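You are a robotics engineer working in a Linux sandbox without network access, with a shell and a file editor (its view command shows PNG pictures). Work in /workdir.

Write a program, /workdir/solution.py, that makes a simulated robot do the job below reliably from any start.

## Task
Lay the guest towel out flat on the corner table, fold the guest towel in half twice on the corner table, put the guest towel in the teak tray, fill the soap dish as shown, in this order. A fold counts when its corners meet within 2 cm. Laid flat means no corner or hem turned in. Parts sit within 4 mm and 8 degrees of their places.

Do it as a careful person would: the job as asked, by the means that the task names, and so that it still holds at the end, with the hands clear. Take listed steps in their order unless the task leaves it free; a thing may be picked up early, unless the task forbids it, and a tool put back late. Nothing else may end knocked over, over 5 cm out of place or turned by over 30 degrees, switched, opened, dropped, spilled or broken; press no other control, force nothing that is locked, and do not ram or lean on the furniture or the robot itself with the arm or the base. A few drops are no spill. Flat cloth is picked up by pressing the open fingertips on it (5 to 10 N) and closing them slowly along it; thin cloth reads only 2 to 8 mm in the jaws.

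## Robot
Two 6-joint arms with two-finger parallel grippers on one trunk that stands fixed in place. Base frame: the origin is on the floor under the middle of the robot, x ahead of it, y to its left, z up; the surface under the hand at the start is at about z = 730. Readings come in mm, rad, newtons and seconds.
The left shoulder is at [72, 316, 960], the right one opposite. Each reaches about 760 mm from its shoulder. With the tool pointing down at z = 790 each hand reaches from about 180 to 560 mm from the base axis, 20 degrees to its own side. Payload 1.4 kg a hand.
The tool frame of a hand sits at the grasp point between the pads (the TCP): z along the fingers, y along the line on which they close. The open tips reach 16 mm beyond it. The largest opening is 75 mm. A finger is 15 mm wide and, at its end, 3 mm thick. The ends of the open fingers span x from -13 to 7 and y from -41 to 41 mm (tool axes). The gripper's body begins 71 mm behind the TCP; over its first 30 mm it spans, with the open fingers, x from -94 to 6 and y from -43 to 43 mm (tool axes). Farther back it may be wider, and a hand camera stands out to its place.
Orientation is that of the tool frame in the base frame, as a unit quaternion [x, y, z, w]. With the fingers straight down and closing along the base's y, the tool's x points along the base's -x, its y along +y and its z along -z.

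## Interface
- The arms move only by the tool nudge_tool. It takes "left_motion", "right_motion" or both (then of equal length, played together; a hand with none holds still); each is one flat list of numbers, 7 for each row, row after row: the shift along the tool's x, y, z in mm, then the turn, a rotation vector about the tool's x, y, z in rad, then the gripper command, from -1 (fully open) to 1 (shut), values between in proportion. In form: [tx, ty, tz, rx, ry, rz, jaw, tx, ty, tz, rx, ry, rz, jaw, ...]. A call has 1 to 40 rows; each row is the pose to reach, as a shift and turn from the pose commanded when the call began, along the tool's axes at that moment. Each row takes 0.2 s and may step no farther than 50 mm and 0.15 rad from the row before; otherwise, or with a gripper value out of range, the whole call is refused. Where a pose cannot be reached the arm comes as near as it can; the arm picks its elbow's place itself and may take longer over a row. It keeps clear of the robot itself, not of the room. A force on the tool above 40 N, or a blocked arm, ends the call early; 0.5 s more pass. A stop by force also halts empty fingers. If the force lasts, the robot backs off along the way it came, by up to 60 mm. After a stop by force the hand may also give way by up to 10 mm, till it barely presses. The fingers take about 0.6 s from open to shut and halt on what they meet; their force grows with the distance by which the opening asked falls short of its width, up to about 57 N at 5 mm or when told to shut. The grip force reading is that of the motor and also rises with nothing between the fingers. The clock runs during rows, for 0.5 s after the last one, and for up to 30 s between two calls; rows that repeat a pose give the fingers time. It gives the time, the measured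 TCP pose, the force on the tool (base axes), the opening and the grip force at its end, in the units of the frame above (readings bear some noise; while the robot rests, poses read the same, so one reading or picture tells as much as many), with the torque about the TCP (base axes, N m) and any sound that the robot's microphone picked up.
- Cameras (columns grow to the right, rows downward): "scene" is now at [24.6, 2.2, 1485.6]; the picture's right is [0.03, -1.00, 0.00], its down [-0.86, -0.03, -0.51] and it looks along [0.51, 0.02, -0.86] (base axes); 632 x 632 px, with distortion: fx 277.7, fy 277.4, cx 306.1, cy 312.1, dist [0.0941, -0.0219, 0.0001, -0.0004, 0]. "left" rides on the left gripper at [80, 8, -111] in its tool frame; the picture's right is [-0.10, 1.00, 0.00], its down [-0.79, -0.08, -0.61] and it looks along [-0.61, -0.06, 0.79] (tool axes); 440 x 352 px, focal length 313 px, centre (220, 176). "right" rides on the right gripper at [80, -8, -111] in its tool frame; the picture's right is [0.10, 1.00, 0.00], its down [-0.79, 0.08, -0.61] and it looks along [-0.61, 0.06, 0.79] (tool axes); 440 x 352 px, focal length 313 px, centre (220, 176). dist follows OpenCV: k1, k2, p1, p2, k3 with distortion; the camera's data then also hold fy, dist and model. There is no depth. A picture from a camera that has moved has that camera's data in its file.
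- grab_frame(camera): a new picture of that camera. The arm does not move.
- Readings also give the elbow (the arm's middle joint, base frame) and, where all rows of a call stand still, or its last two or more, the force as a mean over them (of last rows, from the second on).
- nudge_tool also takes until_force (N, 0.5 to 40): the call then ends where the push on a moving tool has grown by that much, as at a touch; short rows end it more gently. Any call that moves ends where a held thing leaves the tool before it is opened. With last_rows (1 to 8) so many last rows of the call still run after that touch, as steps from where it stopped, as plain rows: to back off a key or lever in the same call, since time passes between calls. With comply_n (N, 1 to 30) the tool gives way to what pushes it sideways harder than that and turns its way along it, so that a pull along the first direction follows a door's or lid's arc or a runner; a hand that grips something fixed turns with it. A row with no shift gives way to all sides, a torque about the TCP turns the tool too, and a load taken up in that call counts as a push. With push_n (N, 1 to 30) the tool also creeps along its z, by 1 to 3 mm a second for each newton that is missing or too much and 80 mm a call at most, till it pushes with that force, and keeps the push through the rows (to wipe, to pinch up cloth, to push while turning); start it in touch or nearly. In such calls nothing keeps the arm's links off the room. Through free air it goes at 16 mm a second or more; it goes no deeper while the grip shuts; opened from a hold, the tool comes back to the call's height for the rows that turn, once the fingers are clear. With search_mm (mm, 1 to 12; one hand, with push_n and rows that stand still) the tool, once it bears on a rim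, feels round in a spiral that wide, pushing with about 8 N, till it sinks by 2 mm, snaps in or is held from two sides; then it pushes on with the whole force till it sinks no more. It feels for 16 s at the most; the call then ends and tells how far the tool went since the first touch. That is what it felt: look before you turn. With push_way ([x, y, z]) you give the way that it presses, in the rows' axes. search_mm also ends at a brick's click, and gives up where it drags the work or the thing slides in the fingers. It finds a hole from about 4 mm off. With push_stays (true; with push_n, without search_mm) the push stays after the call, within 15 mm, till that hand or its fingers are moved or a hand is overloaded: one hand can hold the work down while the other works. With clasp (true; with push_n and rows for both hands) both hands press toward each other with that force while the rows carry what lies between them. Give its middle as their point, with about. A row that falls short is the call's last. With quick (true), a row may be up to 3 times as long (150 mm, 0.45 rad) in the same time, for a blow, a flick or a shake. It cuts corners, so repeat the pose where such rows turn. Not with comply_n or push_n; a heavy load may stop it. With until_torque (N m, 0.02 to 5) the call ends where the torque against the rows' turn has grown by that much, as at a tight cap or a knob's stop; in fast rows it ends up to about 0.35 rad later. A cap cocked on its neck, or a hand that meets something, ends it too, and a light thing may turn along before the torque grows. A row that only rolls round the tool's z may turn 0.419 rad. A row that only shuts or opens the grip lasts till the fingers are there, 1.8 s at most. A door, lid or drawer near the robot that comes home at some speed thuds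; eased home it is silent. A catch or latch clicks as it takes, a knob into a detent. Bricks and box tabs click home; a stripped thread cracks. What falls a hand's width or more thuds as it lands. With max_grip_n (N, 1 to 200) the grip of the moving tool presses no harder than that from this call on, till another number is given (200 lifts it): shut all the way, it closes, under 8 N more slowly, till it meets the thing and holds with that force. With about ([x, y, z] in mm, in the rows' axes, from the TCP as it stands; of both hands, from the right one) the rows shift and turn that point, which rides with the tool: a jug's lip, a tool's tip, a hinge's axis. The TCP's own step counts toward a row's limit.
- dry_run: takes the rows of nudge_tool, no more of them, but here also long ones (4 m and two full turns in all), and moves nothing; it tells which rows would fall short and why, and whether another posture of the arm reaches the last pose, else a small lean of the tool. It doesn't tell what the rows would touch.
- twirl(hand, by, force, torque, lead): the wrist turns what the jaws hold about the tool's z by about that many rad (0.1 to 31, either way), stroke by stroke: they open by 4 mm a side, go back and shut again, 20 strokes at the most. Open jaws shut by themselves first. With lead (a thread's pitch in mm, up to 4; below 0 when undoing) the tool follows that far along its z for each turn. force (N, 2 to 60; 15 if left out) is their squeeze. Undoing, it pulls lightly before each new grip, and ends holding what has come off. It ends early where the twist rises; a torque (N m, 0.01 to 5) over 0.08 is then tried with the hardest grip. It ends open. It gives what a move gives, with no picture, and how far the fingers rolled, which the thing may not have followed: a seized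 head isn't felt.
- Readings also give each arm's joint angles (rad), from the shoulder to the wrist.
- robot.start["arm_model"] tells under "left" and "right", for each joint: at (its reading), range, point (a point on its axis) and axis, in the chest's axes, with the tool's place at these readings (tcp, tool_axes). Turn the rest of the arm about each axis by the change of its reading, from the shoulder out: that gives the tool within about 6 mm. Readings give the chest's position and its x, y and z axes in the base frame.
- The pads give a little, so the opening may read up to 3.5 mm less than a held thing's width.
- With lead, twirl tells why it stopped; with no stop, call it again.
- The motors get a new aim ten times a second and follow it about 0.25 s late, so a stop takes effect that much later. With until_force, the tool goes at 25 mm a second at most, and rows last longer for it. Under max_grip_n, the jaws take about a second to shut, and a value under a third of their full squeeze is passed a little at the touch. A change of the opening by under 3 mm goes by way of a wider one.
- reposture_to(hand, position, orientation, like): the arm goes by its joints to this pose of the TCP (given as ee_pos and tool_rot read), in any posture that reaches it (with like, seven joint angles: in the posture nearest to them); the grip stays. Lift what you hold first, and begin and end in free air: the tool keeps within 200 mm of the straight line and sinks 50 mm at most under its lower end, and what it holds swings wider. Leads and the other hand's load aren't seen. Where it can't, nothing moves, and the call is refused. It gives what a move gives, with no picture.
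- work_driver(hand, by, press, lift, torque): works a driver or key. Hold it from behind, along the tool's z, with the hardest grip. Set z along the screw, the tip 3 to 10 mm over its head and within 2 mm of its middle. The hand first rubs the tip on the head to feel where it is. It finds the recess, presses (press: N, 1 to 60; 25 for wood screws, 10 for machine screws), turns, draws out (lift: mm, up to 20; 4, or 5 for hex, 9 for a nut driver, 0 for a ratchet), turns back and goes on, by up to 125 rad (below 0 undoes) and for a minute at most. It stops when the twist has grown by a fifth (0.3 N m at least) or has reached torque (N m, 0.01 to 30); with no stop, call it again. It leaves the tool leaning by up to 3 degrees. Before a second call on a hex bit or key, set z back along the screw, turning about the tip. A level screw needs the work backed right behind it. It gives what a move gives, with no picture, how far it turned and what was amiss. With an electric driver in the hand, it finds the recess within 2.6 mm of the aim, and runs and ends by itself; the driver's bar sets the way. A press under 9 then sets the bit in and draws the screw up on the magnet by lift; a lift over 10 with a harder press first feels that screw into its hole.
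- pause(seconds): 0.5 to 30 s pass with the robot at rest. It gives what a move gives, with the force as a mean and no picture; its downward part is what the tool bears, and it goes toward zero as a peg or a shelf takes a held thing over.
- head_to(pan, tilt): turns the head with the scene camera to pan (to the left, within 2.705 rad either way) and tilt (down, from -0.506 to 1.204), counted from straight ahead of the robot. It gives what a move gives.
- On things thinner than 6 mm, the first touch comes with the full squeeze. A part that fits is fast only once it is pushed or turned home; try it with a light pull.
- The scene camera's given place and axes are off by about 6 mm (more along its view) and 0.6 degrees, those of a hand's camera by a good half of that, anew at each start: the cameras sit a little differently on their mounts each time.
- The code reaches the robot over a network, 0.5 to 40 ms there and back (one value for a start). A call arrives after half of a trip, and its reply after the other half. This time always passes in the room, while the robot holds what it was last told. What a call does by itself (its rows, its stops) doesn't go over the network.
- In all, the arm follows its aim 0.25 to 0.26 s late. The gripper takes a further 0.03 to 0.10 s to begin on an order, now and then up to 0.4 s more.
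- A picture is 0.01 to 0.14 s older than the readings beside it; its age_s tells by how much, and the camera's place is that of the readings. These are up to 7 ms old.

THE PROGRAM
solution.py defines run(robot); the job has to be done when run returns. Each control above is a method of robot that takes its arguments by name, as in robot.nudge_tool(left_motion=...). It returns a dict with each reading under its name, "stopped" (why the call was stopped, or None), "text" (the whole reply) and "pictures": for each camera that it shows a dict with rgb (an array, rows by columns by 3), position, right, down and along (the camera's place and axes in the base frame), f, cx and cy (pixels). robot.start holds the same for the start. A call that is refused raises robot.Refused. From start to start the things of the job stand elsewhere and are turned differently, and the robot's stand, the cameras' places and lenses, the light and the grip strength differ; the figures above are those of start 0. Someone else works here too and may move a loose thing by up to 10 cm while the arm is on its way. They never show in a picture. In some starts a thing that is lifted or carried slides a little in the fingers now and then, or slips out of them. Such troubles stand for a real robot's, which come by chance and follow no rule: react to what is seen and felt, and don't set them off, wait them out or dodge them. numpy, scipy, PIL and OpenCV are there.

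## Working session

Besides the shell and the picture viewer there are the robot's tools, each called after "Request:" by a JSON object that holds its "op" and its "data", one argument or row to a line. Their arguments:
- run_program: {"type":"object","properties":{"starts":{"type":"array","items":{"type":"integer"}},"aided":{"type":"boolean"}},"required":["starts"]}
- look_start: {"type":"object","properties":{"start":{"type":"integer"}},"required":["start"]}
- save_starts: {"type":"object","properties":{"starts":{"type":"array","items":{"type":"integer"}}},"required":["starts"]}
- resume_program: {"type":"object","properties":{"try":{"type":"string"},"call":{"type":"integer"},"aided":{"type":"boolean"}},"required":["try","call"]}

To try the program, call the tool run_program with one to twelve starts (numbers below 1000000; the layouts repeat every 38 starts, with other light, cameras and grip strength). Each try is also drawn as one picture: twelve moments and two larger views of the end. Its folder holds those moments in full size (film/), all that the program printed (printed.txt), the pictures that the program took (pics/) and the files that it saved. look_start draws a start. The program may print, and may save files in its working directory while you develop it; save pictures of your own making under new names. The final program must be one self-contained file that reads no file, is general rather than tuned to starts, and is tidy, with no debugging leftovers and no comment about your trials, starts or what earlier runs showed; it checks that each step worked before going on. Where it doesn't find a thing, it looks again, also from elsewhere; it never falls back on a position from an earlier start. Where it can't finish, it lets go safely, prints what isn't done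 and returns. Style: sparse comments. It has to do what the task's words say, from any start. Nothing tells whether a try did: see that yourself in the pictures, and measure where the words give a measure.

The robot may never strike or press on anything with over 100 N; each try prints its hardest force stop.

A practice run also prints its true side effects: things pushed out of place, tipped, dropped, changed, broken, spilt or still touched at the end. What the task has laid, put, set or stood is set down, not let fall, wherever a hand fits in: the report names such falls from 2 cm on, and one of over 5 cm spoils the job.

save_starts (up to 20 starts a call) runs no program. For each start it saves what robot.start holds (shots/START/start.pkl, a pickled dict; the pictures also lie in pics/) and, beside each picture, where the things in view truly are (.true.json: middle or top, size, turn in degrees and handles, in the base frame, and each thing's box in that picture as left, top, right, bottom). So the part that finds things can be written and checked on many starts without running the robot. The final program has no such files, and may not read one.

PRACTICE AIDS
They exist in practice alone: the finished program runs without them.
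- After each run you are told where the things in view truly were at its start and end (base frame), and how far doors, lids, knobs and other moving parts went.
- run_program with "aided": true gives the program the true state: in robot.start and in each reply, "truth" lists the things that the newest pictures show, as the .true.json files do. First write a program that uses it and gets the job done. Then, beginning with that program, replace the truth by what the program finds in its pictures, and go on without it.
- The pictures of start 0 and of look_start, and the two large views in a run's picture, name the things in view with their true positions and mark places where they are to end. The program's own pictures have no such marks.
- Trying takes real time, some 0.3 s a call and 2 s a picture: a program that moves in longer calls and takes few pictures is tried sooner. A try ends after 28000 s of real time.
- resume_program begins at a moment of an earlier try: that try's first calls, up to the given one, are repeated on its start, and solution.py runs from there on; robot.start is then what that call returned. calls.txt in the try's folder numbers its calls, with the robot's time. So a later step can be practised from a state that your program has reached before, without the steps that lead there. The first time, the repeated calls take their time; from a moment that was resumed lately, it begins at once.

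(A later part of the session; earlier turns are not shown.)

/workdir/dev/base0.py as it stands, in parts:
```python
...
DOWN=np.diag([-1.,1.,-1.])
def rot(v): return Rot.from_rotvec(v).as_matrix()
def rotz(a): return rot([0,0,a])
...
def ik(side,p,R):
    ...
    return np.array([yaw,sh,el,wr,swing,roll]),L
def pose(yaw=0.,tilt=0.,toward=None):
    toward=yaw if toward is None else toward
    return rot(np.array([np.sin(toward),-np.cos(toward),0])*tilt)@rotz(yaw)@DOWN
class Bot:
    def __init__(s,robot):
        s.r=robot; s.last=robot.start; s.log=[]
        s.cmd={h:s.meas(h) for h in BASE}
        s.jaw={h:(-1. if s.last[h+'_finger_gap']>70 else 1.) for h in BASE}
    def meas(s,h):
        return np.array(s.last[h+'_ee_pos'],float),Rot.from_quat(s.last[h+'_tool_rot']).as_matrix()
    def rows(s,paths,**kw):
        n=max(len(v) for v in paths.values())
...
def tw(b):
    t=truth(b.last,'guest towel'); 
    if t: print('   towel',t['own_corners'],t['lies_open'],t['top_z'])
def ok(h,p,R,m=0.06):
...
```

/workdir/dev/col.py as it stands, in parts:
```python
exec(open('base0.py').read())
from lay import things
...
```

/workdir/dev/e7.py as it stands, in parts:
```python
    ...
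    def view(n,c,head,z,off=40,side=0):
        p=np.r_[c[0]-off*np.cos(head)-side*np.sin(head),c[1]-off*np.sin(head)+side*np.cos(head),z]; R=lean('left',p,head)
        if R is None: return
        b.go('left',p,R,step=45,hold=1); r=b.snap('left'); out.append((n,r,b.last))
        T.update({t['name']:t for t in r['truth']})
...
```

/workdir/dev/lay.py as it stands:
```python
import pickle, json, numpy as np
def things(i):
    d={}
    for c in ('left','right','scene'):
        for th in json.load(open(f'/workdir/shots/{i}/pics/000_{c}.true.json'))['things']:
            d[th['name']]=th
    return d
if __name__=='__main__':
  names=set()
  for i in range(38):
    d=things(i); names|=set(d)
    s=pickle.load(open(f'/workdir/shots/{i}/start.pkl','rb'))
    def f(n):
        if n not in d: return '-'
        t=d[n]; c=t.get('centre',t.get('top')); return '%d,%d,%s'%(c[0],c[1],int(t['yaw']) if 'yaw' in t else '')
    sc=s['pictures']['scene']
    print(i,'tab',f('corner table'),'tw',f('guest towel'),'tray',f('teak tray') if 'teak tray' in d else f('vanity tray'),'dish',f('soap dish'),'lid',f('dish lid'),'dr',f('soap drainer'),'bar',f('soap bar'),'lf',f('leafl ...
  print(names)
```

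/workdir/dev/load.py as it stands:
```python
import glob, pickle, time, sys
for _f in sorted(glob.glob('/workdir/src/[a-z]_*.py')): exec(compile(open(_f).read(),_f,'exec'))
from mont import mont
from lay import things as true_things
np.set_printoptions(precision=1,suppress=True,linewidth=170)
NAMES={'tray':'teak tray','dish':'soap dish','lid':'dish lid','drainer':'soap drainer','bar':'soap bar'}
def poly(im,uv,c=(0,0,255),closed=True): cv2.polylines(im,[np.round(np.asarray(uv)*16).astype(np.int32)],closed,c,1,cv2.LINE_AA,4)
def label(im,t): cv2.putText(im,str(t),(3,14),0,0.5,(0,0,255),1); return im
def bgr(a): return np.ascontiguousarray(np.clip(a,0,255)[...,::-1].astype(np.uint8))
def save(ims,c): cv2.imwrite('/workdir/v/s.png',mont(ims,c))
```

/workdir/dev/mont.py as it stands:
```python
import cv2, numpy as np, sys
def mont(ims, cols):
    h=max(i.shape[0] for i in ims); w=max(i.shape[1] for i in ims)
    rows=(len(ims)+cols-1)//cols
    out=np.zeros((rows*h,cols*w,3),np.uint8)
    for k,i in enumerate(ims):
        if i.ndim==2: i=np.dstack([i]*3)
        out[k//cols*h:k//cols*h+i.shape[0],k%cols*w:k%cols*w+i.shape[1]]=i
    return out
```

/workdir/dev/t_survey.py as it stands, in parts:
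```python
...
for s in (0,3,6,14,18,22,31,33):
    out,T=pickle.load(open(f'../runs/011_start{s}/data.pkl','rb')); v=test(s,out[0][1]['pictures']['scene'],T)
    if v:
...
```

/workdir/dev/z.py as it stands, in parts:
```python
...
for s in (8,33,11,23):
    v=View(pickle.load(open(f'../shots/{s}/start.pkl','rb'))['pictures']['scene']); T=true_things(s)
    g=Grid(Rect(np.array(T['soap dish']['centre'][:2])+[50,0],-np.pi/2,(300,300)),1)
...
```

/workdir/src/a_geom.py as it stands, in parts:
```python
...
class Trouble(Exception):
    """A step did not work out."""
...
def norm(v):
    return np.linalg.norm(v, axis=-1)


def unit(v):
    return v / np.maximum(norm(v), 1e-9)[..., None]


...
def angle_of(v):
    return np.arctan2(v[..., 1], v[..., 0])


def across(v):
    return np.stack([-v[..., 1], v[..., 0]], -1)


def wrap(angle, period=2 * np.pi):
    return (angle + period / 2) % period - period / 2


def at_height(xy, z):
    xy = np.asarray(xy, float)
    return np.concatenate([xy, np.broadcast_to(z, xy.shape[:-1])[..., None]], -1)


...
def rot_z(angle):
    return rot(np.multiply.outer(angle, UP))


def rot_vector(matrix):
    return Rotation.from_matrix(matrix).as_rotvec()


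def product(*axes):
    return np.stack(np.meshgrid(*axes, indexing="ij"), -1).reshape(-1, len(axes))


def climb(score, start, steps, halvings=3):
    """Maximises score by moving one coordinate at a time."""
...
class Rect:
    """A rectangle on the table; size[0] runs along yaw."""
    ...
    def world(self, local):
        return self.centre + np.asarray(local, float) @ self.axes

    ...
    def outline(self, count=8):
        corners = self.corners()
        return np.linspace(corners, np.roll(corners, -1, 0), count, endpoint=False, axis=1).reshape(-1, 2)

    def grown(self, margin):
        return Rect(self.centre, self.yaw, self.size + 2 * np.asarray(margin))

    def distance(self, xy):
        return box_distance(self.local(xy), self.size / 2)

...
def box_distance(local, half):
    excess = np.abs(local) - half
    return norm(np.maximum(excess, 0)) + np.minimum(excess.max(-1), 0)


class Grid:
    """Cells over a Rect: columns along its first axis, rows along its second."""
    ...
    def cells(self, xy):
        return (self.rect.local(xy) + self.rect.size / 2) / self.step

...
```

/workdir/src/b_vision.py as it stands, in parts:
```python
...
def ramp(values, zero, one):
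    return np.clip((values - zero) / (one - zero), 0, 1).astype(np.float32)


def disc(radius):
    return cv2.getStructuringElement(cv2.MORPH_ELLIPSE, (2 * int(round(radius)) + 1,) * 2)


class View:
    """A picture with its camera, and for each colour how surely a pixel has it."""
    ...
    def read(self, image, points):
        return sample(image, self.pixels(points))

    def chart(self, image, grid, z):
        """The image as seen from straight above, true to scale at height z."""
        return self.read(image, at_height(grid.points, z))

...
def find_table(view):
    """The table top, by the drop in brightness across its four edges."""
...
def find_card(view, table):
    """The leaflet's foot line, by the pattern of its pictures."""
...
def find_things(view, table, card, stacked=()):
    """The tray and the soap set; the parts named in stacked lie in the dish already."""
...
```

```bash
cd /workdir/src && cat > c_motion.py <<'E'
# ---------------------------------------------------------------- arms

FINGER_BALLS = [(-3, y, 0, 14) for y in (-28, 28)] + [(-12, y, -45, 25) for y in (-42, 42)]
BODY_BALLS = [(-15, -42, -88, 28), (-15, 42, -88, 28), (-62, -14, -102, 36), (-62, 14, -102, 36),
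              (-44, 0, -166, 42), (84, 0, -116, 22)]
BALLS = np.array(FINGER_BALLS + BODY_BALLS, float)
UPPER_ARM, FOREARM, WRIST = 264.0, 252.24, 74.0
LEANS = np.array(sorted(product(*[np.arange(-1.2, 1.21, 0.05)] * 2), key=norm))


def frame(pose):
    pose = np.asarray(pose, float)
    return rot(at_height(-across(pose[..., 4:6]), 0.0)) @ rot_z(pose[..., 3]) @ DOWN


def bearing(side, point):
    return angle_of(np.asarray(point, float)[..., :2] - BASES[side])


def make_pose(xy, z, heading, lean=(0, 0)):
    return np.array([xy[0], xy[1], z, heading, lean[0], lean[1]], float)


def shifted(pose, xy=(0, 0), z=0):
    return pose[:6] + make_pose(xy, z, 0)


def pose_of(side, position, axes):
    lean = unit(axes[:2, 2]) * np.arccos(np.clip(-axes[2, 2], -1, 1))
    level = frame(make_pose((0, 0), 0, 0, lean)).T @ axes
    out = bearing(side, position)
    return make_pose(position, position[2], out + wrap(-angle_of(level[:, 0]) - out), lean)


def arm_chain(side, poses):
    """For each pose the slack to the joint limits (in about mm), and balls that enclose the arm."""
    axes = frame(poses)
    fingers = axes[:, :, 2]
    palm = poses[:, :3] - 166.3 * fingers - 44 * axes[:, :, 0]
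    out = at_height(way(bearing(side, palm)), 0.0)
    aside = np.cross(UP, out)
    swing = np.arcsin(np.clip((fingers * aside).sum(1), -1, 1))[:, None]
    pitch = np.arctan2(-fingers[:, 2], (fingers * out).sum(1))[:, None]
    link = np.cos(pitch) * out - np.sin(pitch) * UP
    level = np.cos(swing) * aside - np.sin(swing) * link
    roll = np.arccos(np.clip((axes[:, :, 1] * level).sum(1), -1, 1))
    shoulder, wrist = at_height(BASES[side], 960.0) + 20 * out, palm - WRIST * link
    span = norm(wrist - shoulder)
    bend = np.arccos(np.clip((span ** 2 - UPPER_ARM ** 2 - FOREARM ** 2) / (2 * UPPER_ARM * FOREARM), -1, 1))
    tip = np.arctan2(((wrist - shoulder) * out).sum(1), (wrist - shoulder)[:, 2])
    tip -= np.arctan2(FOREARM * np.sin(bend), UPPER_ARM + FOREARM * np.cos(bend))
    flex = pitch[:, 0] - tip - bend + 1.3306
    joints = np.min([2.74 - bend, 1.49 - np.abs(flex), 1.3 - np.abs(swing[:, 0]), 2.01 - roll, tip + 1.0], 0)
    elbow = shoulder + UPPER_ARM * (np.sin(tip)[:, None] * out + np.cos(tip)[:, None] * UP)
    hand = poses[:, None, :3] + BALLS[:, :3] @ axes.transpose(0, 2, 1)
    centres = np.concatenate([hand, np.stack([wrist, (wrist + elbow) / 2], 1)], 1)
    return np.minimum(509 - span, 100 * joints), centres, np.append(BALLS[:, 3], [45, 45])


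class Arms:
    """Moves the hands through poses in the base frame, clear of the known obstacles."""

    def __init__(self, robot):
        self.robot, self.reading = robot, robot.start
        self.obstacles = [(Rect((PLATE_FRONT - 130, 0), 0, (260, 2 * PLATE_SIDE)), PLATE_Z - 16, PLATE_Z)]
        self.swing = {"left": 0.6, "right": 0.0}
        self.aim = {side: np.append(self.pose(side), OPEN) for side in SIDES}
        self.adrift = set(SIDES)

    def pose(self, side):
        axes = Rotation.from_quat(self.reading[side + "_tool_rot"]).as_matrix()
        return pose_of(side, self.reading[side + "_ee_pos"], axes)

    def gap(self, side):
        return self.reading[side + "_finger_gap"]

    def slack(self, side, poses):
        """How far each pose stays from joint limits and obstacles; negative if it will not do."""
        slack, centres, radii = arm_chain(side, np.atleast_2d(poses))
        above = (centres[..., 2] - radii)[:, len(FINGER_BALLS):].min(1) - TABLE_Z
        slack = np.minimum(slack, above - 12)
        for rect, low, high in self.obstacles:
            local = at_height(rect.local(centres[..., :2]), centres[..., 2] - (low + high) / 2)
            gaps = box_distance(local, np.append(rect.size, high - low) / 2) - radii
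            slack = np.minimum(slack, gaps.min(1) - 8)
        return slack

    def eased(self, side, pose):
        """The pose with as little extra lean as makes it possible."""
        for leans in (LEANS[:1], LEANS[:150], LEANS):
            trials = np.tile(pose, (len(leans), 1))
            trials[:, 4:6] += leans
            slack = np.minimum(self.slack(side, trials), 0)
            if slack.max() == 0:
                break
        return trials[slack.argmax()]

    def stance(self, side, point, headings, costs=0, cant=0.1):
        """The best pose at a point for one of the headings, with the fingertips nearly level, and its cost."""
        headings = np.atleast_1d(headings)
        out = bearing(side, point)
        index, ahead, aside = product(range(len(headings)), np.arange(-0.6, 0.66, 0.04), np.linspace(-cant, cant, 9)).T
        index = index.astype(int)
        heading = out + wrap(headings[index] - out)
        lean = way(heading) * ahead[:, None] + across(way(heading)) * aside[:, None]
        poses = np.column_stack([np.tile(point, (len(index), 1)), heading, lean])
        cost = np.broadcast_to(costs, headings.shape)[index] + np.abs(ahead) + 0.4 * np.abs(aside) / max(cant, 0.1)
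        cost += 0.03 * np.abs(heading - out) + np.where(self.slack(side, poses) < 3, np.inf, 0)
        return poses[cost.argmin()], cost.min()

    def move(self, ways, speed=40, rest=0, **options):
        """Takes each hand through its poses, in step; a seventh number in a pose is the jaws' opening."""
        paths = {side: [self.aim[side]] for side in ways}
        for goals in zip(*[np.atleast_2d(poses) if isinstance(poses, np.ndarray) else poses for poses in ways.values()]):
            legs = [(path[-1], np.append(goal, path[-1][6])[:7]) for path, goal in zip(paths.values(), goals)]
            count = max(self._rows_for(start, end, speed) for start, end in legs)
            for side, (start, end) in zip(ways, legs):
                paths[side] += [self.eased(side, pose) for pose in np.linspace(start, end, count + 1)[1:]]
        paths = np.stack([paths[side] for side in ways], 1)
        rows = []
        for start, end in zip(paths, paths[1:]):
            count = max(self._rows_for(*leg, 49, 0.148) for leg in zip(start, end))
            rows += list(np.linspace(start, end, count + 1)[1:])
        rows += rows[-1:] * rest
        return all(self._send(list(ways), np.array(rows[k:k + 40]), options) for k in range(0, len(rows), 40))

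    @staticmethod
    def _rows_for(start, end, speed, turn=0.12):
        step = end - start
        return int(np.ceil(max(norm(step[:3]) / speed, abs(step[6]) / speed, 1,
                               8 * norm(rot_vector(frame(start + step / 8) @ frame(start).T)) / turn,
                               8 * norm(rot_vector(frame(end - step / 8) @ frame(end).T)) / turn)))

    def _send(self, sides, rows, options):
        motions = {}
        for side, path in zip(sides, rows.transpose(1, 0, 2)):
            axes = frame(self.aim[side])
            steps = [(path[:, :3] - self.aim[side][:3]) @ axes, rot_vector(axes.T @ frame(path)),
                     np.clip(1 - 2 * path[:, 6:] / OPEN, -1, 1)]
            motions[side + "_motion"] = np.hstack(steps).ravel().tolist()
        self.reading = self.robot.nudge_tool(**motions, **options)
        done = not self.reading["stopped"] and "short" not in self.reading["text"]
        for side, goal in zip(sides, rows[-1]):
            self.aim[side] = goal if done else np.append(self.pose(side), goal[6])
        if not done:
            self.adrift.update(sides)
        return done

    def grip(self, sides, opening, speed=25, **options):
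        return self.move({side: np.append(self.aim[side][:6], opening) for side in sides}, speed, **options)

    def travel(self, goals, speed=45, safe=TABLE_Z + 100):
        """Lifts the hands, swings them round their bases and lowers them to their goals."""
        ways = {}
        for side, goal in goals.items():
            ends = np.array([self.aim[side], np.append(goal, self.aim[side][6])[:7]])
            ends[:, 2] = np.maximum(ends[:, 2], safe)
            poses = np.linspace(*ends, 4)
            radii, angles = np.linspace(*norm(ends[:, :2] - BASES[side]), 4), np.linspace(*bearing(side, ends), 4)
            poses[:, :2] = BASES[side] + radii[:, None] * way(angles)
            ways[side] = list(poses) + [goal]
        return self.move(ways, speed)

    def settle(self, goals, tolerance=1.0, rounds=3):
        """Corrects the aim until the hands are read at their goals."""
        for _ in range(rounds):
            misses = {side: goal[:6] - self.pose(side) for side, goal in goals.items()}
            if max(max(norm(miss[:3]), 60 * norm(miss[3:])) for miss in misses.values()) < tolerance:
                break
            limit = np.repeat([15, 0.08], 3)
            self.move({side: self.aim[side][:6] + np.clip(miss, -limit, limit) for side, miss in misses.items()})

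    def park(self, sides=SIDES):
        """Takes the hands out of the scene camera's view of the table."""
        goals = {}
        for side in sides:
            out = self.swing[side]
            goal = make_pose(BASES[side] + 330 * way(out), 1210, out, 1.5 * way(out))
            if norm(goal - self.aim[side][:6]) > 1:
                goals[side] = goal
        if goals:
            self.travel(goals)
        for side in self.adrift & set(goals):
            self.reading = self.robot.reposture_to(hand=side, position=goals[side][:3].tolist(),
                                                   orientation=Rotation.from_matrix(frame(goals[side])).as_quat().tolist())
            self.aim[side] = np.append(goals[side], self.aim[side][6])
            self.adrift.remove(side)


E
cat > d_clothvision.py <<'E'
# ---------------------------------------------------------------- seeing the towel

CLOTH_Z = TABLE_Z + 3


class Corner:
    """A tip of the towel's outline; out is the heading in which it points."""

    def __init__(self, tip, out, spread=np.pi / 2, fit=0.0):
        self.tip, self.out, self.spread, self.fit = np.array(tip[:2], float), out, spread, fit

    @property
    def quality(self):
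        """Near one for a true corner that lies flat."""
        return self.fit - 0.7 * abs(self.spread - np.pi / 2)


def cloth_evidence(view):
    other = np.max([view.colours[name] for name in ("beige", "wood", "pink", "blue")], 0)
    return view.colours["teal"] - other


def fit_corner(view, guess, search=0, z=CLOTH_Z, length=70):
    """Fits a wedge to the cloth's border near a guessed corner."""
    evidence = cloth_evidence(view)

    def score(wedges, depths=(-4, -1.5, 1.5, 4)):
        wedges = np.asarray(wedges)[..., None, :]
        edge, along, depth = product([-1, 1], np.linspace(5, length, 14), depths).T
        heading = way(wedges[..., 2] + np.pi + edge * wedges[..., 3] / 2)
        points = wedges[..., :2] + heading * along[:, None] - across(heading) * (edge * depth)[:, None]
        return (view.read(evidence, at_height(points, z)) * np.sign(depth)).mean(-1)

    offsets = np.arange(-search, search + 1, 3.0)
    trials = product(offsets, offsets, np.arange(-2, 3) * 0.1, [0]) + [*guess.tip, guess.out, guess.spread]
    best, fit = climb(score, trials[score(trials, (-7, -3, 3, 7)).argmax()], [2, 2, 0.05, 0.08])
    return Corner(best, best[2], best[3], fit)


def towel_outline(view, table):
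    """Evenly spaced points round the towel, anticlockwise, with its white stripe filled in."""
    grid = Grid(table.grown(60), 2.0)
    teal = np.uint8(view.chart(view.colours["teal"], grid, CLOTH_Z) > 0.5)
    mask = cv2.morphologyEx(cv2.morphologyEx(teal, cv2.MORPH_OPEN, disc(1)), cv2.MORPH_CLOSE, disc(8))
    contours = cv2.findContours(mask, cv2.RETR_EXTERNAL, cv2.CHAIN_APPROX_NONE)[0]
    contour = max(contours, key=cv2.contourArea, default=None)
    if contour is None or cv2.contourArea(contour) < 500:
        raise Trouble("the towel is not in sight")
    points = ndimage.gaussian_filter1d(grid.xy(contour[:, 0]), 1, axis=0, mode="wrap")
    run = np.cumsum(norm(points - np.roll(points, 1, 0)))
    marks = np.arange(0, run[-1], 2.0)
    return np.column_stack([np.interp(marks, run, axis, period=run[-1]) for axis in points.T])


def find_corners(view, outline):
    """The tips of an outline, the most corner-like first."""
    before, after = unit(np.roll(outline, 20, 0) - outline), unit(np.roll(outline, -20, 0) - outline)
    spread = (angle_of(before) - angle_of(after)) % (2 * np.pi)
    tips = np.flatnonzero((spread == ndimage.minimum_filter1d(spread, 31, mode="wrap")) & (spread < 2.3))
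    guesses = [Corner(outline[k], angle_of(-before[k] - after[k]), spread[k]) for k in tips]
    return sorted((fit_corner(view, guess, 3, length=60) for guess in guesses), key=lambda corner: -corner.quality)


E
cd ../dev && cat > t_corner.py <<'E'
exec(open('load.py').read())
ims=[]
for s in (0,3,6,14,18,22,31,33):
    out,T=pickle.load(open(f'../runs/011_start{s}/data.pkl','rb')); v=View(out[0][1]['pictures']['scene']); tb=find_table(v)
    t=time.time(); o=towel_outline(v,tb); C=find_corners(v,o); K=np.array(T['guest towel']['own_corners'])
    print(s,' '.join('%.2f/%d/%d'%(c.fit,np.degrees(c.spread),norm(K[:,:2]-c.tip).min()) for c in C),'%.2f'%(time.time()-t))
    g=Grid(Rect(o.mean(0),0,(330,400)),1); im=bgr(v.chart(v.rgb,g,733))
    for k,c in enumerate(C): poly(im,g.cells([c.tip-60*way(c.out+c.spread/2),c.tip,c.tip-60*way(c.out-c.spread/2)]),(0,0,255) if k==0 else (255,0,0),False)
    for p in K: cv2.circle(im,tuple(g.cells(p[:2]).astype(int)),3,(0,255,255),-1)
    ims.append(im)
save(ims,4)
exec(open('base0.py').read().split('class Bot')[0].replace('def rot(','def rot0(').replace('def pose(','def pose0('))
rng=np.random.default_rng(0)
for i in range(5):
    p=np.r_[rng.uniform([250,-100,750],[550,400,1100]),rng.uniform(-2,2),rng.uniform(-.4,.6,2)]
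    q,L=ik('left',p[:3],frame(p)); print(abs(pose_of('left',p[:3],frame(p))-p).max().round(6),arm_chain('left',p[None])[0],min(509-L,100*min(2.98-q[2],1.49-abs(q[3]),1.3-abs(q[4]),2.01-abs(q[5]),q[1]+1)))
E
python3 t_corner.py
```

```text
0 0.10/65/26 0.01/128/71 0.16
3  0.04
6 0.08/63/27 0.08/117/115 0.24
14  0.03
18 0.01/103/3 0.12
22 0.13/60/14 0.11/126/102 0.26
31 -0.01/101/18 0.10/115/82 0.19
33 0.07/74/98 0.01/69/19 0.17
0.0 [29.3] 29.335326045718546
0.0 [40.3] 40.25525036889262
0.0 [-106.4] -106.35780504291859
0.0 [93.4] 93.35235169192745
0.0 [-48.2] -48.24765507721129
```

View /workdir/v/s.png

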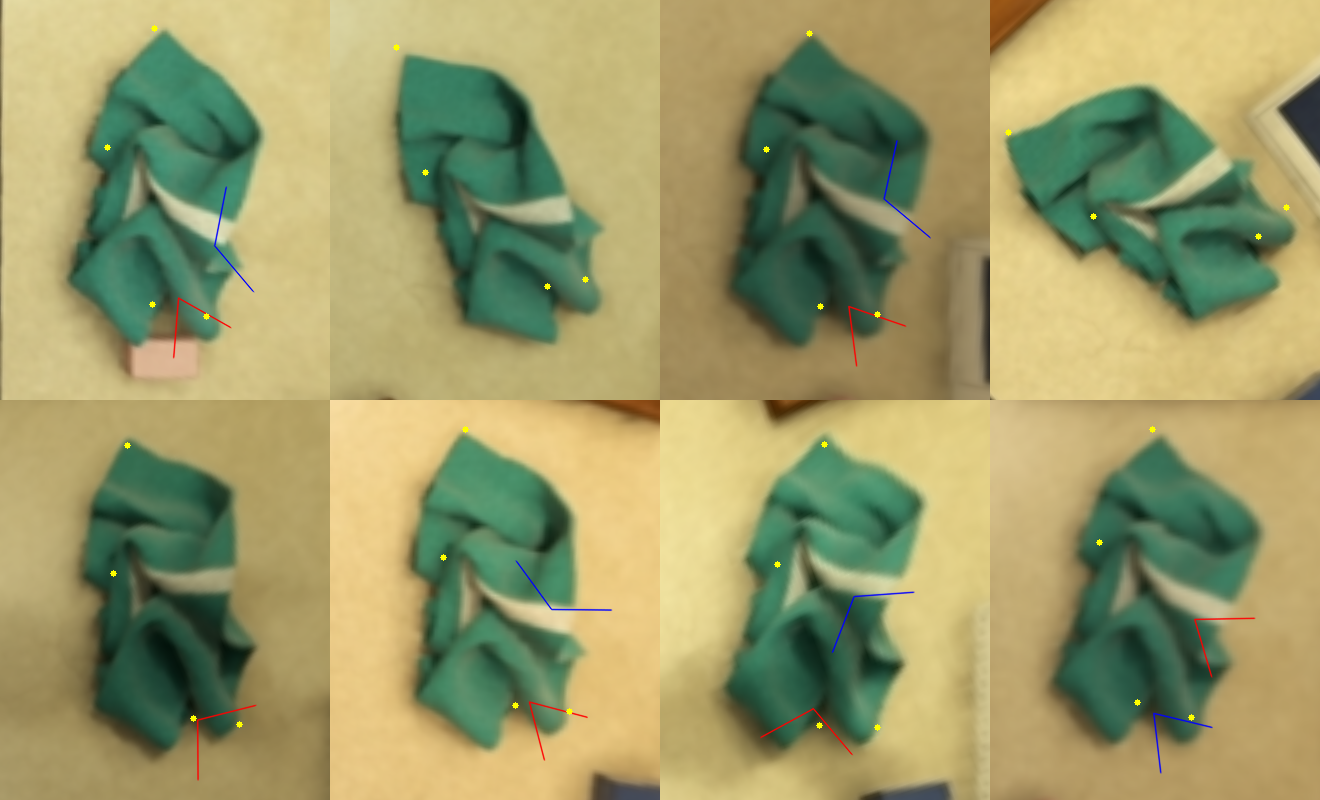

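```bash
cd /workdir/dev && sed -i 's/grid.xy(contour\[:, 0\])/grid.xy(contour[::-1, 0])/' ../src/d_clothvision.py && python3 t_corner.py | head -8
```

```text
0 0.70/94/9 0.54/93/69 0.49/73/46 0.56/114/88 0.42/54/29 0.27
3 0.76/89/10 0.42/96/58 0.43/79/33 0.51/120/88 0.43/130/55 0.24
6 0.62/95/1 0.41/78/24 0.43/76/49 0.42/118/92 0.20
14 0.73/93/7 0.43/87/23 0.41/102/55 0.52/117/106 0.40/149/59 0.19
18 0.68/94/6 0.44/84/13 0.62/122/114 0.34/104/43 0.41/112/100 0.58/135/79 0.21
22 0.67/92/5 0.54/75/53 0.44/102/65 0.54/116/100 0.41/71/28 0.23
31 0.55/103/9 0.39/87/44 0.52/112/112 0.40/74/21 0.47/115/101 0.52/135/65 0.20
33 0.56/100/9 0.44/82/28 0.45/81/49 0.49/115/149 0.46/117/87 0.20
```

```bash
cd /workdir/src && python3 - <<'E'
s=open('c_motion.py').read()
s=s.replace("""            legs = [(path[-1], np.append(goal, path[-1][6])[:7]) for path, goal in zip(paths.values(), goals)]
""","""            legs = [(paths[side][-1], self.eased(side, np.append(goal, paths[side][-1][6])[:7]))
                    for side, goal in zip(ways, goals)]
""")
open('c_motion.py','w').write(s)
s=open('d_clothvision.py').read()
s=s.replace("0.7 * abs(self.spread","0.5 * abs(self.spread").replace("3, length=60)","3, length=48)")
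s+='''def towel_quad(view, outline):
    """The four corners of a towel that lies as a rectangle, anticlockwise."""
    box = cv2.boxPoints(cv2.minAreaRect(np.float32(outline))).astype(float)
    box = box[np.argsort(angle_of(box - box.mean(0)))]
    outs = angle_of(unit(box - np.roll(box, 1, 0)) + unit(box - np.roll(box, -1, 0)))
    return [fit_corner(view, Corner(tip, out), 24) for tip, out in zip(box, outs)]


'''
open('d_clothvision.py','w').write(s)
E
cat > e_bench.py <<'E'
# ---------------------------------------------------------------- the workplace

class Bench:
    """The robot together with what it has seen of the table."""

    def __init__(self, robot):
        self.robot, self.arms = robot, Arms(robot)
        self.table = self.card = None
        self.things, self.stacked = {}, []

    def look(self, camera="scene"):
        return View(self.robot.grab_frame(camera=camera)["pictures"][camera])

    def survey(self):
        self.arms.park()
        view = self.look()
        self.table = find_table(view)
        self.card = self.table and find_card(view, self.table)
        if not self.card:
            raise Trouble("the table is not in sight")
        table, card, (depth, length) = self.table, self.card, TABLE_SIZE
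        walls = [Rect(table.world((depth / 2 + 200, 0)), table.yaw, (400, 3000)),
                 Rect(table.world((0, -length / 2 - 200)), table.yaw, (3000, 400))]
        self.arms.obstacles += [(wall, 0, 2500) for wall in walls] + [(walls[1].grown(200), 1380, 2500)]
        for up in np.linspace(0, CARD_HEIGHT, 5, endpoint=False):
            slab = Rect(card.world((up * CARD_SLOPE + 60, 0)), card.yaw, (120, CARD_WIDTH + 20))
            self.arms.obstacles.append((slab, TABLE_Z, TABLE_Z + up + CARD_HEIGHT / 5))
        self.arms.swing["right"] = np.clip((table.corners()[:, 1].min() + 560) / 350, -1.1, 0)
        self.refresh()

    def refresh(self, sides=SIDES):
        self.arms.park(sides)
        view = self.look()
        self.things = find_things(view, self.table, self.card, self.stacked)
        return view


E
cat > g_towel.py <<'E'
# ---------------------------------------------------------------- handling the towel

SIGNS = {"left": 1, "right": -1}
OTHER = {"left": "right", "right": "left"}
PINCH_OPENING = 46.0
TOUCH_Z = CLOTH_Z + TIP
PRESS_Z = TOUCH_Z - 17


def pinch_point(corner, heading, margin=6):
    """Where to set the hand so that both fingertips stand just inside a corner."""
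    inward = way(corner.out + np.pi + np.array([1, -1]) * (np.pi - corner.spread) / 2)
    depths = margin + PINCH_OPENING / 2 * np.abs(inward @ across(way(heading))) + 8 * np.abs(inward @ way(heading))
    return corner.tip + np.linalg.solve(inward, depths)


class Towel:
    """Lays the towel out on the site, a Rect whose first axis points away from the robot."""

    def __init__(self, bench, site):
        self.bench, self.arms, self.site = bench, bench.arms, site
        self.turns = {}

    def corners(self):
        view = self.bench.look()
        return find_corners(view, towel_outline(view, self.bench.table))

    def corner_stance(self, side, corner):
        turns = np.arange(-12, 12) * np.pi / 12
        costs = 0.5 * np.abs(wrap(turns, np.pi)) + 0.1 * np.abs(turns)
        return self.arms.stance(side, at_height(corner.tip - 30 * way(corner.out), PRESS_Z), corner.out + turns, costs)

    def pinch(self, corners, stances):
        """Pinches one corner with each hand named, aiming by the hand cameras."""
        arms = self.arms

        def above(side, corner, z):
            stance = stances[side]
            spot = pinch_point(corner, stance[3]) - frame(stance)[:2] @ [-3, 0, TIP]
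            return np.append(make_pose(spot, z, stance[3], stance[4:6]), PINCH_OPENING)

        arms.travel({side: above(side, corner, TOUCH_Z + 25) for side, corner in corners.items()})
        ways = {}
        for side, corner in corners.items():
            seen = fit_corner(self.bench.look(side), corner, 27)
            note('pinch', side, corner.tip, 'seen', seen.tip - corner.tip, 'fit %.2f' % seen.fit, np.degrees([seen.out, seen.spread, *stances[side][3:]]))  #D
            if seen.fit < 0.15:
                raise Trouble("the towel's corner is not where it was")
            lag = arms.aim[side][:2] - arms.pose(side)[:2]
            ways[side] = [shifted(above(side, seen, z), lag) for z in (TOUCH_Z + 22, TOUCH_Z + 12, PRESS_Z)]
            outward = self.site.yaw + SIGNS[side] * np.pi / 2
            self.turns[side] = outward + wrap(seen.out - outward) - stances[side][3]
        arms.move(ways, speed=15, rest=1)
        arms.move({side: np.append(shifted(arms.aim[side], z=3), SHUT) for side in corners}, speed=8, rest=1)
        arms.move({side: shifted(arms.aim[side], z=70) for side in corners}, speed=20)
        self.check_hold(corners)

    def check_hold(self, sides):
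        if any(self.arms.gap(side) < 1 for side in sides):
            raise Trouble("the towel is not in the fingers")

    def holding(self, side, local, z, out):
        """The pose over a place on the site in which the held corner points out (counted towards its own side)."""
        xy = self.site.world(local)
        ahead = bearing(side, xy)
        heading = self.site.yaw + SIGNS[side] * out - self.turns[side]
        return make_pose(xy, z, np.clip(heading, ahead - 1.8, ahead + 1.8))

    def carry(self, stops, span, out, middle=0, **options):
        """Moves both hands abreast through (depth on the site, height) stops."""
        self.arms.move({side: [self.holding(side, (depth, middle + SIGNS[side] * span / 2), z, out) for depth, z in stops]
                        for side in SIDES}, **{"speed": 25, **options})
        self.check_hold(SIDES)

    def stretch(self, depth, z, out, start, limit):
        """Parts the hands until the cloth holds them back; gives the span that it allows."""
        for span in np.arange(start, limit + 1, 30):
            self.carry([(depth, z)], span, out)
            reached = norm(self.arms.pose("left")[:3] - self.arms.pose("right")[:3])
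            note('stretch', span, reached)  #D
            if span - reached > 18:
                break
        return reached - 0.5 * (span - reached)

    def release(self, sides):
        arms = self.arms
        arms.move({side: np.append(shifted(arms.aim[side], z=3), PINCH_OPENING) for side in sides}, speed=12)
        arms.move({side: shifted(arms.aim[side], z=80) for side in sides}, speed=20)

    def draw_tail(self, side):
        """Lets the towel hang from one hand, then trails it so that its lowest corner lies free."""
        sign = SIGNS[side]
        top = self.site.world((-40, -sign * 100))
        ahead = bearing(side, top)
        start = self.arms.aim[side]
        hanging = make_pose(top, 1330, ahead, 1.5 * way(ahead))
        rising = make_pose((start[:2] + top) / 2, 1080, (start[3] + ahead) / 2, 0.6 * way(ahead))
        self.arms.move({side: [rising, hanging]}, speed=30, rest=3)
        self.check_hold([side])
        peek('hang')  #D
        self.arms.move({side: [shifted(hanging, z=-70), self.holding(side, (-40, sign * 270), 930, np.pi / 2)]}, speed=25)
        self.check_hold([side])

    def spread(self):
        """Works from any heap to a hold on both ends of a long edge; gives the hands' span."""
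        arms, near = self.arms, -TOWEL_WIDTH / 2
        arms.park()
        options = [(self.corner_stance(side, corner), side, corner) for corner in self.corners()[:4] for side in SIDES]
        (stance, _), first, corner = min(options, key=lambda o: 0.05 * o[0][1] - o[2].quality
                                         - 0.03 * SIGNS[o[1]] * np.sin(o[2].out - self.site.yaw))
        self.pinch({first: corner}, {first: stance})
        self.draw_tail(first)
        second = OTHER[first]
        tail = max(self.corners(), key=lambda c: SIGNS[second] * self.site.local(c.tip)[1] + 60 * c.quality)
        self.pinch({second: tail}, {second: self.corner_stance(second, tail)[0]})
        span = self.stretch(near + 180, 1040, np.pi / 2, 460, 580) - 10
        peek('diag')  #D
        self.carry([(near + 190, 1010), (near + 150, 920), (near + 20, 790)], span, np.pi / 2)
        arms.move({second: self.holding(second, (near + 15, SIGNS[second] * 220), TOUCH_Z + 12, np.pi / 2)})
        self.release([second])
        arms.park([second])
        expected = self.site.world((near + 220, SIGNS[second] * 130))
        peak = min(self.corners(), key=lambda c: norm(c.tip - expected) - 100 * c.quality)
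        self.pinch({second: peak}, {second: self.corner_stance(second, peak)[0]})
        return self.stretch(near + 60, 1070, np.pi / 4, 400, 490)

    def lay(self, span):
        near = -TOWEL_WIDTH / 2
        self.carry([(near - 10, 1060)], span - 15, np.pi / 4, rest=2)
        peek('edge')  #D
        self.carry([(near - 10, 1020), (near + 50, 940), (-near - 60, 790)], span - 10, np.pi / 4)
        self.carry([(-near - 28, TOUCH_Z + 2)], span, np.pi / 4, speed=15)
        peek('laid')  #D
        self.release(SIDES)
        self.arms.park()
        peek('flat')  #D


E
cd ../dev && cat > tail.py <<'E'


# ================================================================ development only
import pickle as _pk, time as _tm, traceback as _tb
np.set_printoptions(precision=1, suppress=True, linewidth=200)
_G = {'truth': {}, 'n': 0, 'calls': 0, 't': 0}
def _w(*a):
    with open('log.txt', 'a') as f: print(*[round(float(x), 2) if isinstance(x, (float, np.floating)) else x for x in a], file=f)
def note(*a): _w('#', *a)
def tw():
    t = _G['truth'].get('guest towel')
    return t and np.array(t['own_corners'])
def peek(name, cams=('scene',)):
    if not _G['aided']: return
    for c in cams: _G['robot'].grab_frame(camera=c, _name=name)
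def keep(name, **state):
    for v in state.values(): pass
    _w('@ keep', name, 'call', _G['calls'])
    _pk.dump((_G['calls'], _freeze(state)), open('keep_%s.pkl' % name, 'wb'))
def _freeze(o):
    if isinstance(o, _Proxy): return ('__robot',)
    if isinstance(o, dict): return {k: _freeze(v) for k, v in o.items()}
    if isinstance(o, (list, tuple)): return type(o)(_freeze(v) for v in o)
    if hasattr(o, '__dict__') and type(o).__name__ in globals(): return ('__obj', type(o).__name__, id(o), _freeze(o.__dict__))
    return o
def _thaw(o, seen):
    if isinstance(o, tuple) and len(o) and isinstance(o[0], str) and o[0] == '__robot': return _G['robot']
    if isinstance(o, tuple) and len(o) and isinstance(o[0], str) and o[0] == '__obj':
        if o[2] not in seen:
            seen[o[2]] = object.__new__(globals()[o[1]]); seen[o[2]].__dict__.update(_thaw(o[3], seen))
        return seen[o[2]]
    if isinstance(o, dict): return {k: _thaw(v, seen) for k, v in o.items()}
    if isinstance(o, (list, tuple)): return type(o)(_thaw(v, seen) for v in o)
    return o
def restore():
    _G['calls'], s = _pk.loads(KEPT); return _thaw(s, {})
class _Proxy:
    def __init__(s, r): s._r = r; s.start = r.start; s.Refused = r.Refused; s._see(r.start)
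    def _see(s, r): _G['truth'].update({t['name']: t for t in r.get('truth') or []})
    def __getattr__(s, name):
        def call(_name='', **kw):
            t0 = _tm.time(); r = getattr(s._r, name)(**kw); s._see(r); _G['calls'] += 1
            if name == 'grab_frame':
                _G['n'] += 1; c = kw['camera']; fn = 'p%03d_%s%s' % (_G['n'], c[0], _name and '_' + _name)
                p = dict(r['pictures'][c]); p['rgb'] = cv2.imencode('.png', p['rgb'])[1]
                _pk.dump((p, r.get('truth'), _G.get('last')), open(fn + '.pkl', 'wb'))
                t = [t for t in r.get('truth') or [] if t['name'] == 'guest towel']
                _w('%d pic' % _G['calls'], fn, *([str(np.array(t[0]['own_corners']).astype(int).tolist()).replace(' ', ''), t[0]['lies_open'], t[0]['top_z']] if t and c == 'scene' else []))
            else:
                _G['last'] = {k: v for k, v in r.items() if k not in ('pictures', 'text', 'truth')}; _G['t'] = r['time_s']
                o = ['%d t%.0f' % (_G['calls'], r['time_s']), '' if name == 'nudge_tool' else name]
                for h in SIDES:
                    if h + '_motion' in kw or kw.get('hand') == h:
                        p = pose_of(h, r[h + '_ee_pos'], Rotation.from_quat(r[h + '_tool_rot']).as_matrix())
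                        o += [h[0], 'n%d' % (len(kw.get(h + '_motion', [])) // 7), p[:3], np.degrees(p[3:]).round().astype(int), 'F', np.round(r[h + '_ft_force']).astype(int), 'g', r[h + '_finger_gap']]
                odd = [l for l in r['text'].split('\n') if not l.startswith(('time_s', 'left_', 'right_', 'chest', 'head', 'left joints allow', 'right joints allow', 'hardest', 'stops so'))]
                _w(*o, *(['!!', r['stopped'], odd] if odd or r['stopped'] else []))
            return r
        return call
_main = globals().get('experiment') or run
def run(robot):
    _G['aided'] = 'truth' in robot.start; _G['robot'] = _Proxy(robot); t0 = _tm.time()
    try: _main(_G['robot'])
    except Exception:
        _w(_tb.format_exc()); print(_tb.format_exc()[-400:])
    print('calls', _G['calls'], 'sim', _G['t'], 'real', int(_tm.time() - t0))
E
cat > build.sh <<'E'
#!/bin/bash
# build.sh [experiment.py|-] [kept.pkl]
cd /workdir
{ cat src/[a-z]_*.py; [ -n "$1" ] && [ "$1" != - ] && cat dev/$1; [ -n "$2" ] && python3 -c "print('KEPT=%r'%open('$2','rb').read())"; cat dev/tail.py; } > solution.py
python3 -m py_compile solution.py && echo built
E
chmod +x build.sh; cat > x1.py <<'E'
def experiment(robot):
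    b=Bench(robot); b.survey(); t=b.table
    u=max(-120,365-t.centre[0])
    sites=[Rect(t.world((u,v)),t.yaw,(300,500)) for v in range(-100,120,5)]
    site=max(sites,key=lambda s:min(s.gap(r) for r in b.things.values()))
    note('site',site.centre,{n:int(site.gap(r)) for n,r in b.things.items()})
    w=Towel(b,site); span=w.spread(); keep('edge',w=w,span=span); w.lay(span); keep('flat',w=w)
E
./build.sh x1.py; python3 feas.py | awk '{print $0}' | cut -c1-50 | sort -t']' -k2 -n -r | head -14
```

```text
built
35 [ 545. -220.]   8@ 85(464,-172)   8@ -5(516,-28
17 [495.  80.]   8@-75(412,124) -12@-15(468,60) | 
9 [545. -20.]  -8@-90(500,36) -12@  0(488,-72) |  
7 [545. -70.]  -8@-65(504,-40)  21@ -5(532,-144) |
33 [ 545. -120.] -12@-90(496,-28) -28@-10(500,-128
18 [ 445. -320.] -12@-80(332,-248)  -4@ -5(412,-37
12 [ 495. -170.] -12@-90(456,-92)  -8@-10(468,-204
5 [ 545. -120.] -16@-90(384,-112)   8@  0(504,-192
19 [ 595. -120.] -16@ 80(512,-40) -11@-15(580,-148
6 [595.  30.] -20@-80(552,32)   4@  0(552,-32) |  
31 [ 495. -370.] -21@-85(352,-276) -16@-20(472,-37
24 [595. -20.] -21@-90(432,76) -20@-10(552,-36) | 
1 [545. -20.] -21@ 85(400,40) -20@  0(480,-60) |  
34 [495. -70.] -22@ 85(352,24) -16@-10(456,-92) | 
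```

```bash
cd /workdir/src && cat >> e_bench.py <<'E'
def choose_site(bench):
    """The patch of table for the flat towel that is easiest to reach and to clear."""
    table, things = bench.table, bench.things

    def cost(site):
        corners = site.corners()
        behind_plate = np.maximum(corners[:, 0] - PLATE_FRONT - 55, np.abs(corners[:, 1]) - PLATE_SIDE - 130)
        margins = [-table.distance(corners).max() - 22, behind_plate.min(), site.gap(bench.card) - 25,
                   site.gap(things["dish"]) - CLEARANCE]
        reaches = np.array([norm(corners[0] - BASES["left"]), norm(corners[1] - BASES["right"])])
        gaps = np.array([site.gap(rect) for rect in things.values()])
        return (-0.5 * np.minimum(margins, 0).sum() + (np.maximum(reaches - 500, 0) ** 2).sum() / 8000
                + (gaps < CLEARANCE).sum() + ramp(gaps, 80, CLEARANCE).sum() + reaches.sum() / 1000)

    spots = table.world(product(np.arange(-125, -50, 5), np.arange(-40, 101, 5)))
    return min((Rect(spot, table.yaw, (TOWEL_WIDTH, TOWEL_LENGTH)) for spot in spots), key=cost)


def tray_berth(bench, site):
    """The place nearest to the tray's own that leaves the site free."""
    table, tray = bench.table, bench.things["tray"]
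    skew = wrap(table.yaw - tray.yaw, np.pi)
    for share in (0, 0.5, 1):
        for shift in np.arange(0, 400, 5):
            berth = Rect(tray.centre - shift * table.axes[1], tray.yaw + share * skew, tray.size)
            if table.local(berth.corners())[:, 1].min() < 25 - TABLE_SIZE[1] / 2:
                break
            if site.gap(berth) > CLEARANCE + 45:
                return berth
    return berth


def slide_tray(bench, goal):
    """Slides the tray by its left rim."""
    arms = bench.arms
    for _ in range(4):
        tray = bench.things["tray"]
        yaw, turn = bench.table.yaw + wrap(tray.yaw - bench.table.yaw, np.pi), wrap(goal.yaw - tray.yaw, np.pi)
        note('tray off', tray.centre - goal.centre, np.degrees(turn))  #D
        if norm(goal.centre - tray.centre) < 22 and abs(turn) < 0.1:
            return
        track = [Rect(place, place[2], tray.size) for place in np.linspace([*tray.centre, yaw], [*goal.centre, yaw + turn], 3)]
        rims = [rect.world((0, tray.size[1] / 2 - 3)) for rect in track]
        grasp, cost = arms.stance("right", at_height(rims[0], TABLE_Z + SIZES["tray"][2]), yaw + np.array([0, np.pi]), cant=0.25)
        if np.isinf(cost):
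            break
        arms.travel({"right": np.append(shifted(grasp, z=35), 55)})
        arms.move({"right": grasp}, speed=15, rest=1)
        arms.grip(["right"], SHUT, speed=14)
        if arms.gap("right") > 1:
            arms.move({"right": [make_pose(rim, grasp[2] + 2, grasp[3] + rect.yaw - yaw, grasp[4:])
                                 for rim, rect in zip(rims[1:], track[1:])]}, speed=12, rest=1)
        arms.grip(["right"], 40)
        bench.refresh()
    raise Trouble("the tray did not slide to its place")


E
sed -i 's/^class Bench:/CLEARANCE = 32.0\n\n\nclass Bench:/' e_bench.py
cd ../dev; cat > x1.py <<'E'
def experiment(robot):
    b=Bench(robot); b.survey(); site=choose_site(b); home=b.things['tray']
    note('site',site.centre,b.table.local(site.centre),{n:int(site.gap(r)) for n,r in b.things.items()})
    if site.gap(home)<CLEARANCE: slide_tray(b,tray_berth(b,site))
    w=Towel(b,site); span=w.spread(); keep('edge',w=w,span=span,home=home); w.lay(span); keep('flat',w=w,home=home)
E
./build.sh x1.py; cat > t_site.py <<'E'
exec(open('load.py').read())
class B: pass
for s in range(38):
    v=View(pickle.load(open(f'../shots/{s}/start.pkl','rb'))['pictures']['scene']); T=true_things(s); b=B()
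    if 'soap dish' in T: b.table=Rect(np.array(T['soap dish']['centre'][:2])+[63,-390],0,TABLE_SIZE)
    else: b.table=find_table(v)
    b.card=find_card(v,b.table); b.things={n:Rect(T[N]['centre'],np.radians(T[N]['yaw']+90*(n=='tray')),SIZES[n]) for n,N in NAMES.items() if N in T}
    b.things.setdefault('dish',Rect(b.table.world((-63,390)),b.table.yaw+np.pi/2,SIZES['dish'])); b.things.setdefault('tray',Rect(b.table.world((-40,-300)),b.table.yaw,SIZES['tray']))
    site=choose_site(b); c=site.corners()
    print(s,site.centre.astype(int),b.table.local(site.centre).round().astype(int),int(norm(c[0]-BASES['left'])),int(norm(c[1]-BASES['right'])),' '.join('%s%d'%(n[:2],site.gap(r)) for n,r in b.things.items() if site.gap(r)<CLEARANCE),end=' | ' if s%2==0 else '\n')
E
python3 t_site.py
```

```text
built
0 [425  40] [-120  -40] 515 522 ba0 tr-100 | 1 [425 -35] [-120  -15] 521 515 tr-81 ba-28
2 [ 375 -210] [-120  -40] 532 491 tr-142 | 3 [375  40] [-120  -40] 465 473 dr-10 tr-100
4 [ 425 -215] [-120    5] 579 540 tr-124 dr-40 ba-45 | 5 [ 425 -115] [-120    5] 540 519 tr-16 li-35 ba-13
6 [475   0] [-120  -30] 567 567 dr10 ba13 tr-90 | 7 [425 -20] [-120   50] 519 515 ba-61
8 [ 425 -145] [-120  -25] 550 523 tr-127 | 9 [425 -60] [-120  -40] 526 515 tr-100
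10 [ 375 -110] [-120  -40] 491 468 tr-108 dr6 | 11 [375 -65] [-120    5] 479 465 dr-44 ba-53 tr-55
12 [ 375 -165] [-120    5] 512 479 tr-76 dr-35 | 13 [375 -60] [-120  -40] 477 465 tr-148
14 [ 346 -229] [-125   55] 727 306 tr14 li-66 di31 | 15 [ 425 -110] [-120  -40] 539 518 tr-136
16 [476  45] [-120  -40] 568 573 tr-95 ba-8 | 17 [375  40] [-120  -40] 465 473 tr-81
18 [ 365 -355] [-80 -35] 609 547 tr-95 | 19 [ 465 -141] [-120  -40] 586 562 tr-118
20 [375 -65] [-120    5] 479 465 li-11 ba-21 tr-55 | 21 [ 350 -160] [-95 -40] 487 453 tr-109 ba11
22 [475 -10] [-120  -40] 568 566 tr-116 li17 | 23 [425  40] [-120  -40] 515 522 li26 dr-3 tr-100
24 [475 -60] [-120  -40] 575 565 tr-133 | 25 [375   0] [-120  -30] 467 467 tr-90
26 [ 375 -110] [-120  -40] 491 468 tr-100 | 27 [ 375 -110] [-120  -40] 491 468 tr-78 dr-1
28 [ 425 -160] [-120  -40] 556 526 tr-100 | 29 [ 425 -160] [-120  -40] 556 526 tr-133 ba-4
30 [ 425 -110] [-120  -40] 539 518 ba11 tr-100 | 31 [ 375 -365] [-120    5] 623 561 tr-114 li-22
32 [ 375 -210] [-120  -40] 532 491 tr-131 | 33 [ 425 -160] [-120  -40] 556 526 tr-136
34 [375 -65] [-120    5] 479 465 tr-100 ba-25 | 35 [ 425 -260] [-120  -40] 601 556 tr-100
36 [375 -80] [-120  -10] 482 465 tr-60 ba-22 | 37 [475 -30] [-120  -10] 570 565 tr-70
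```

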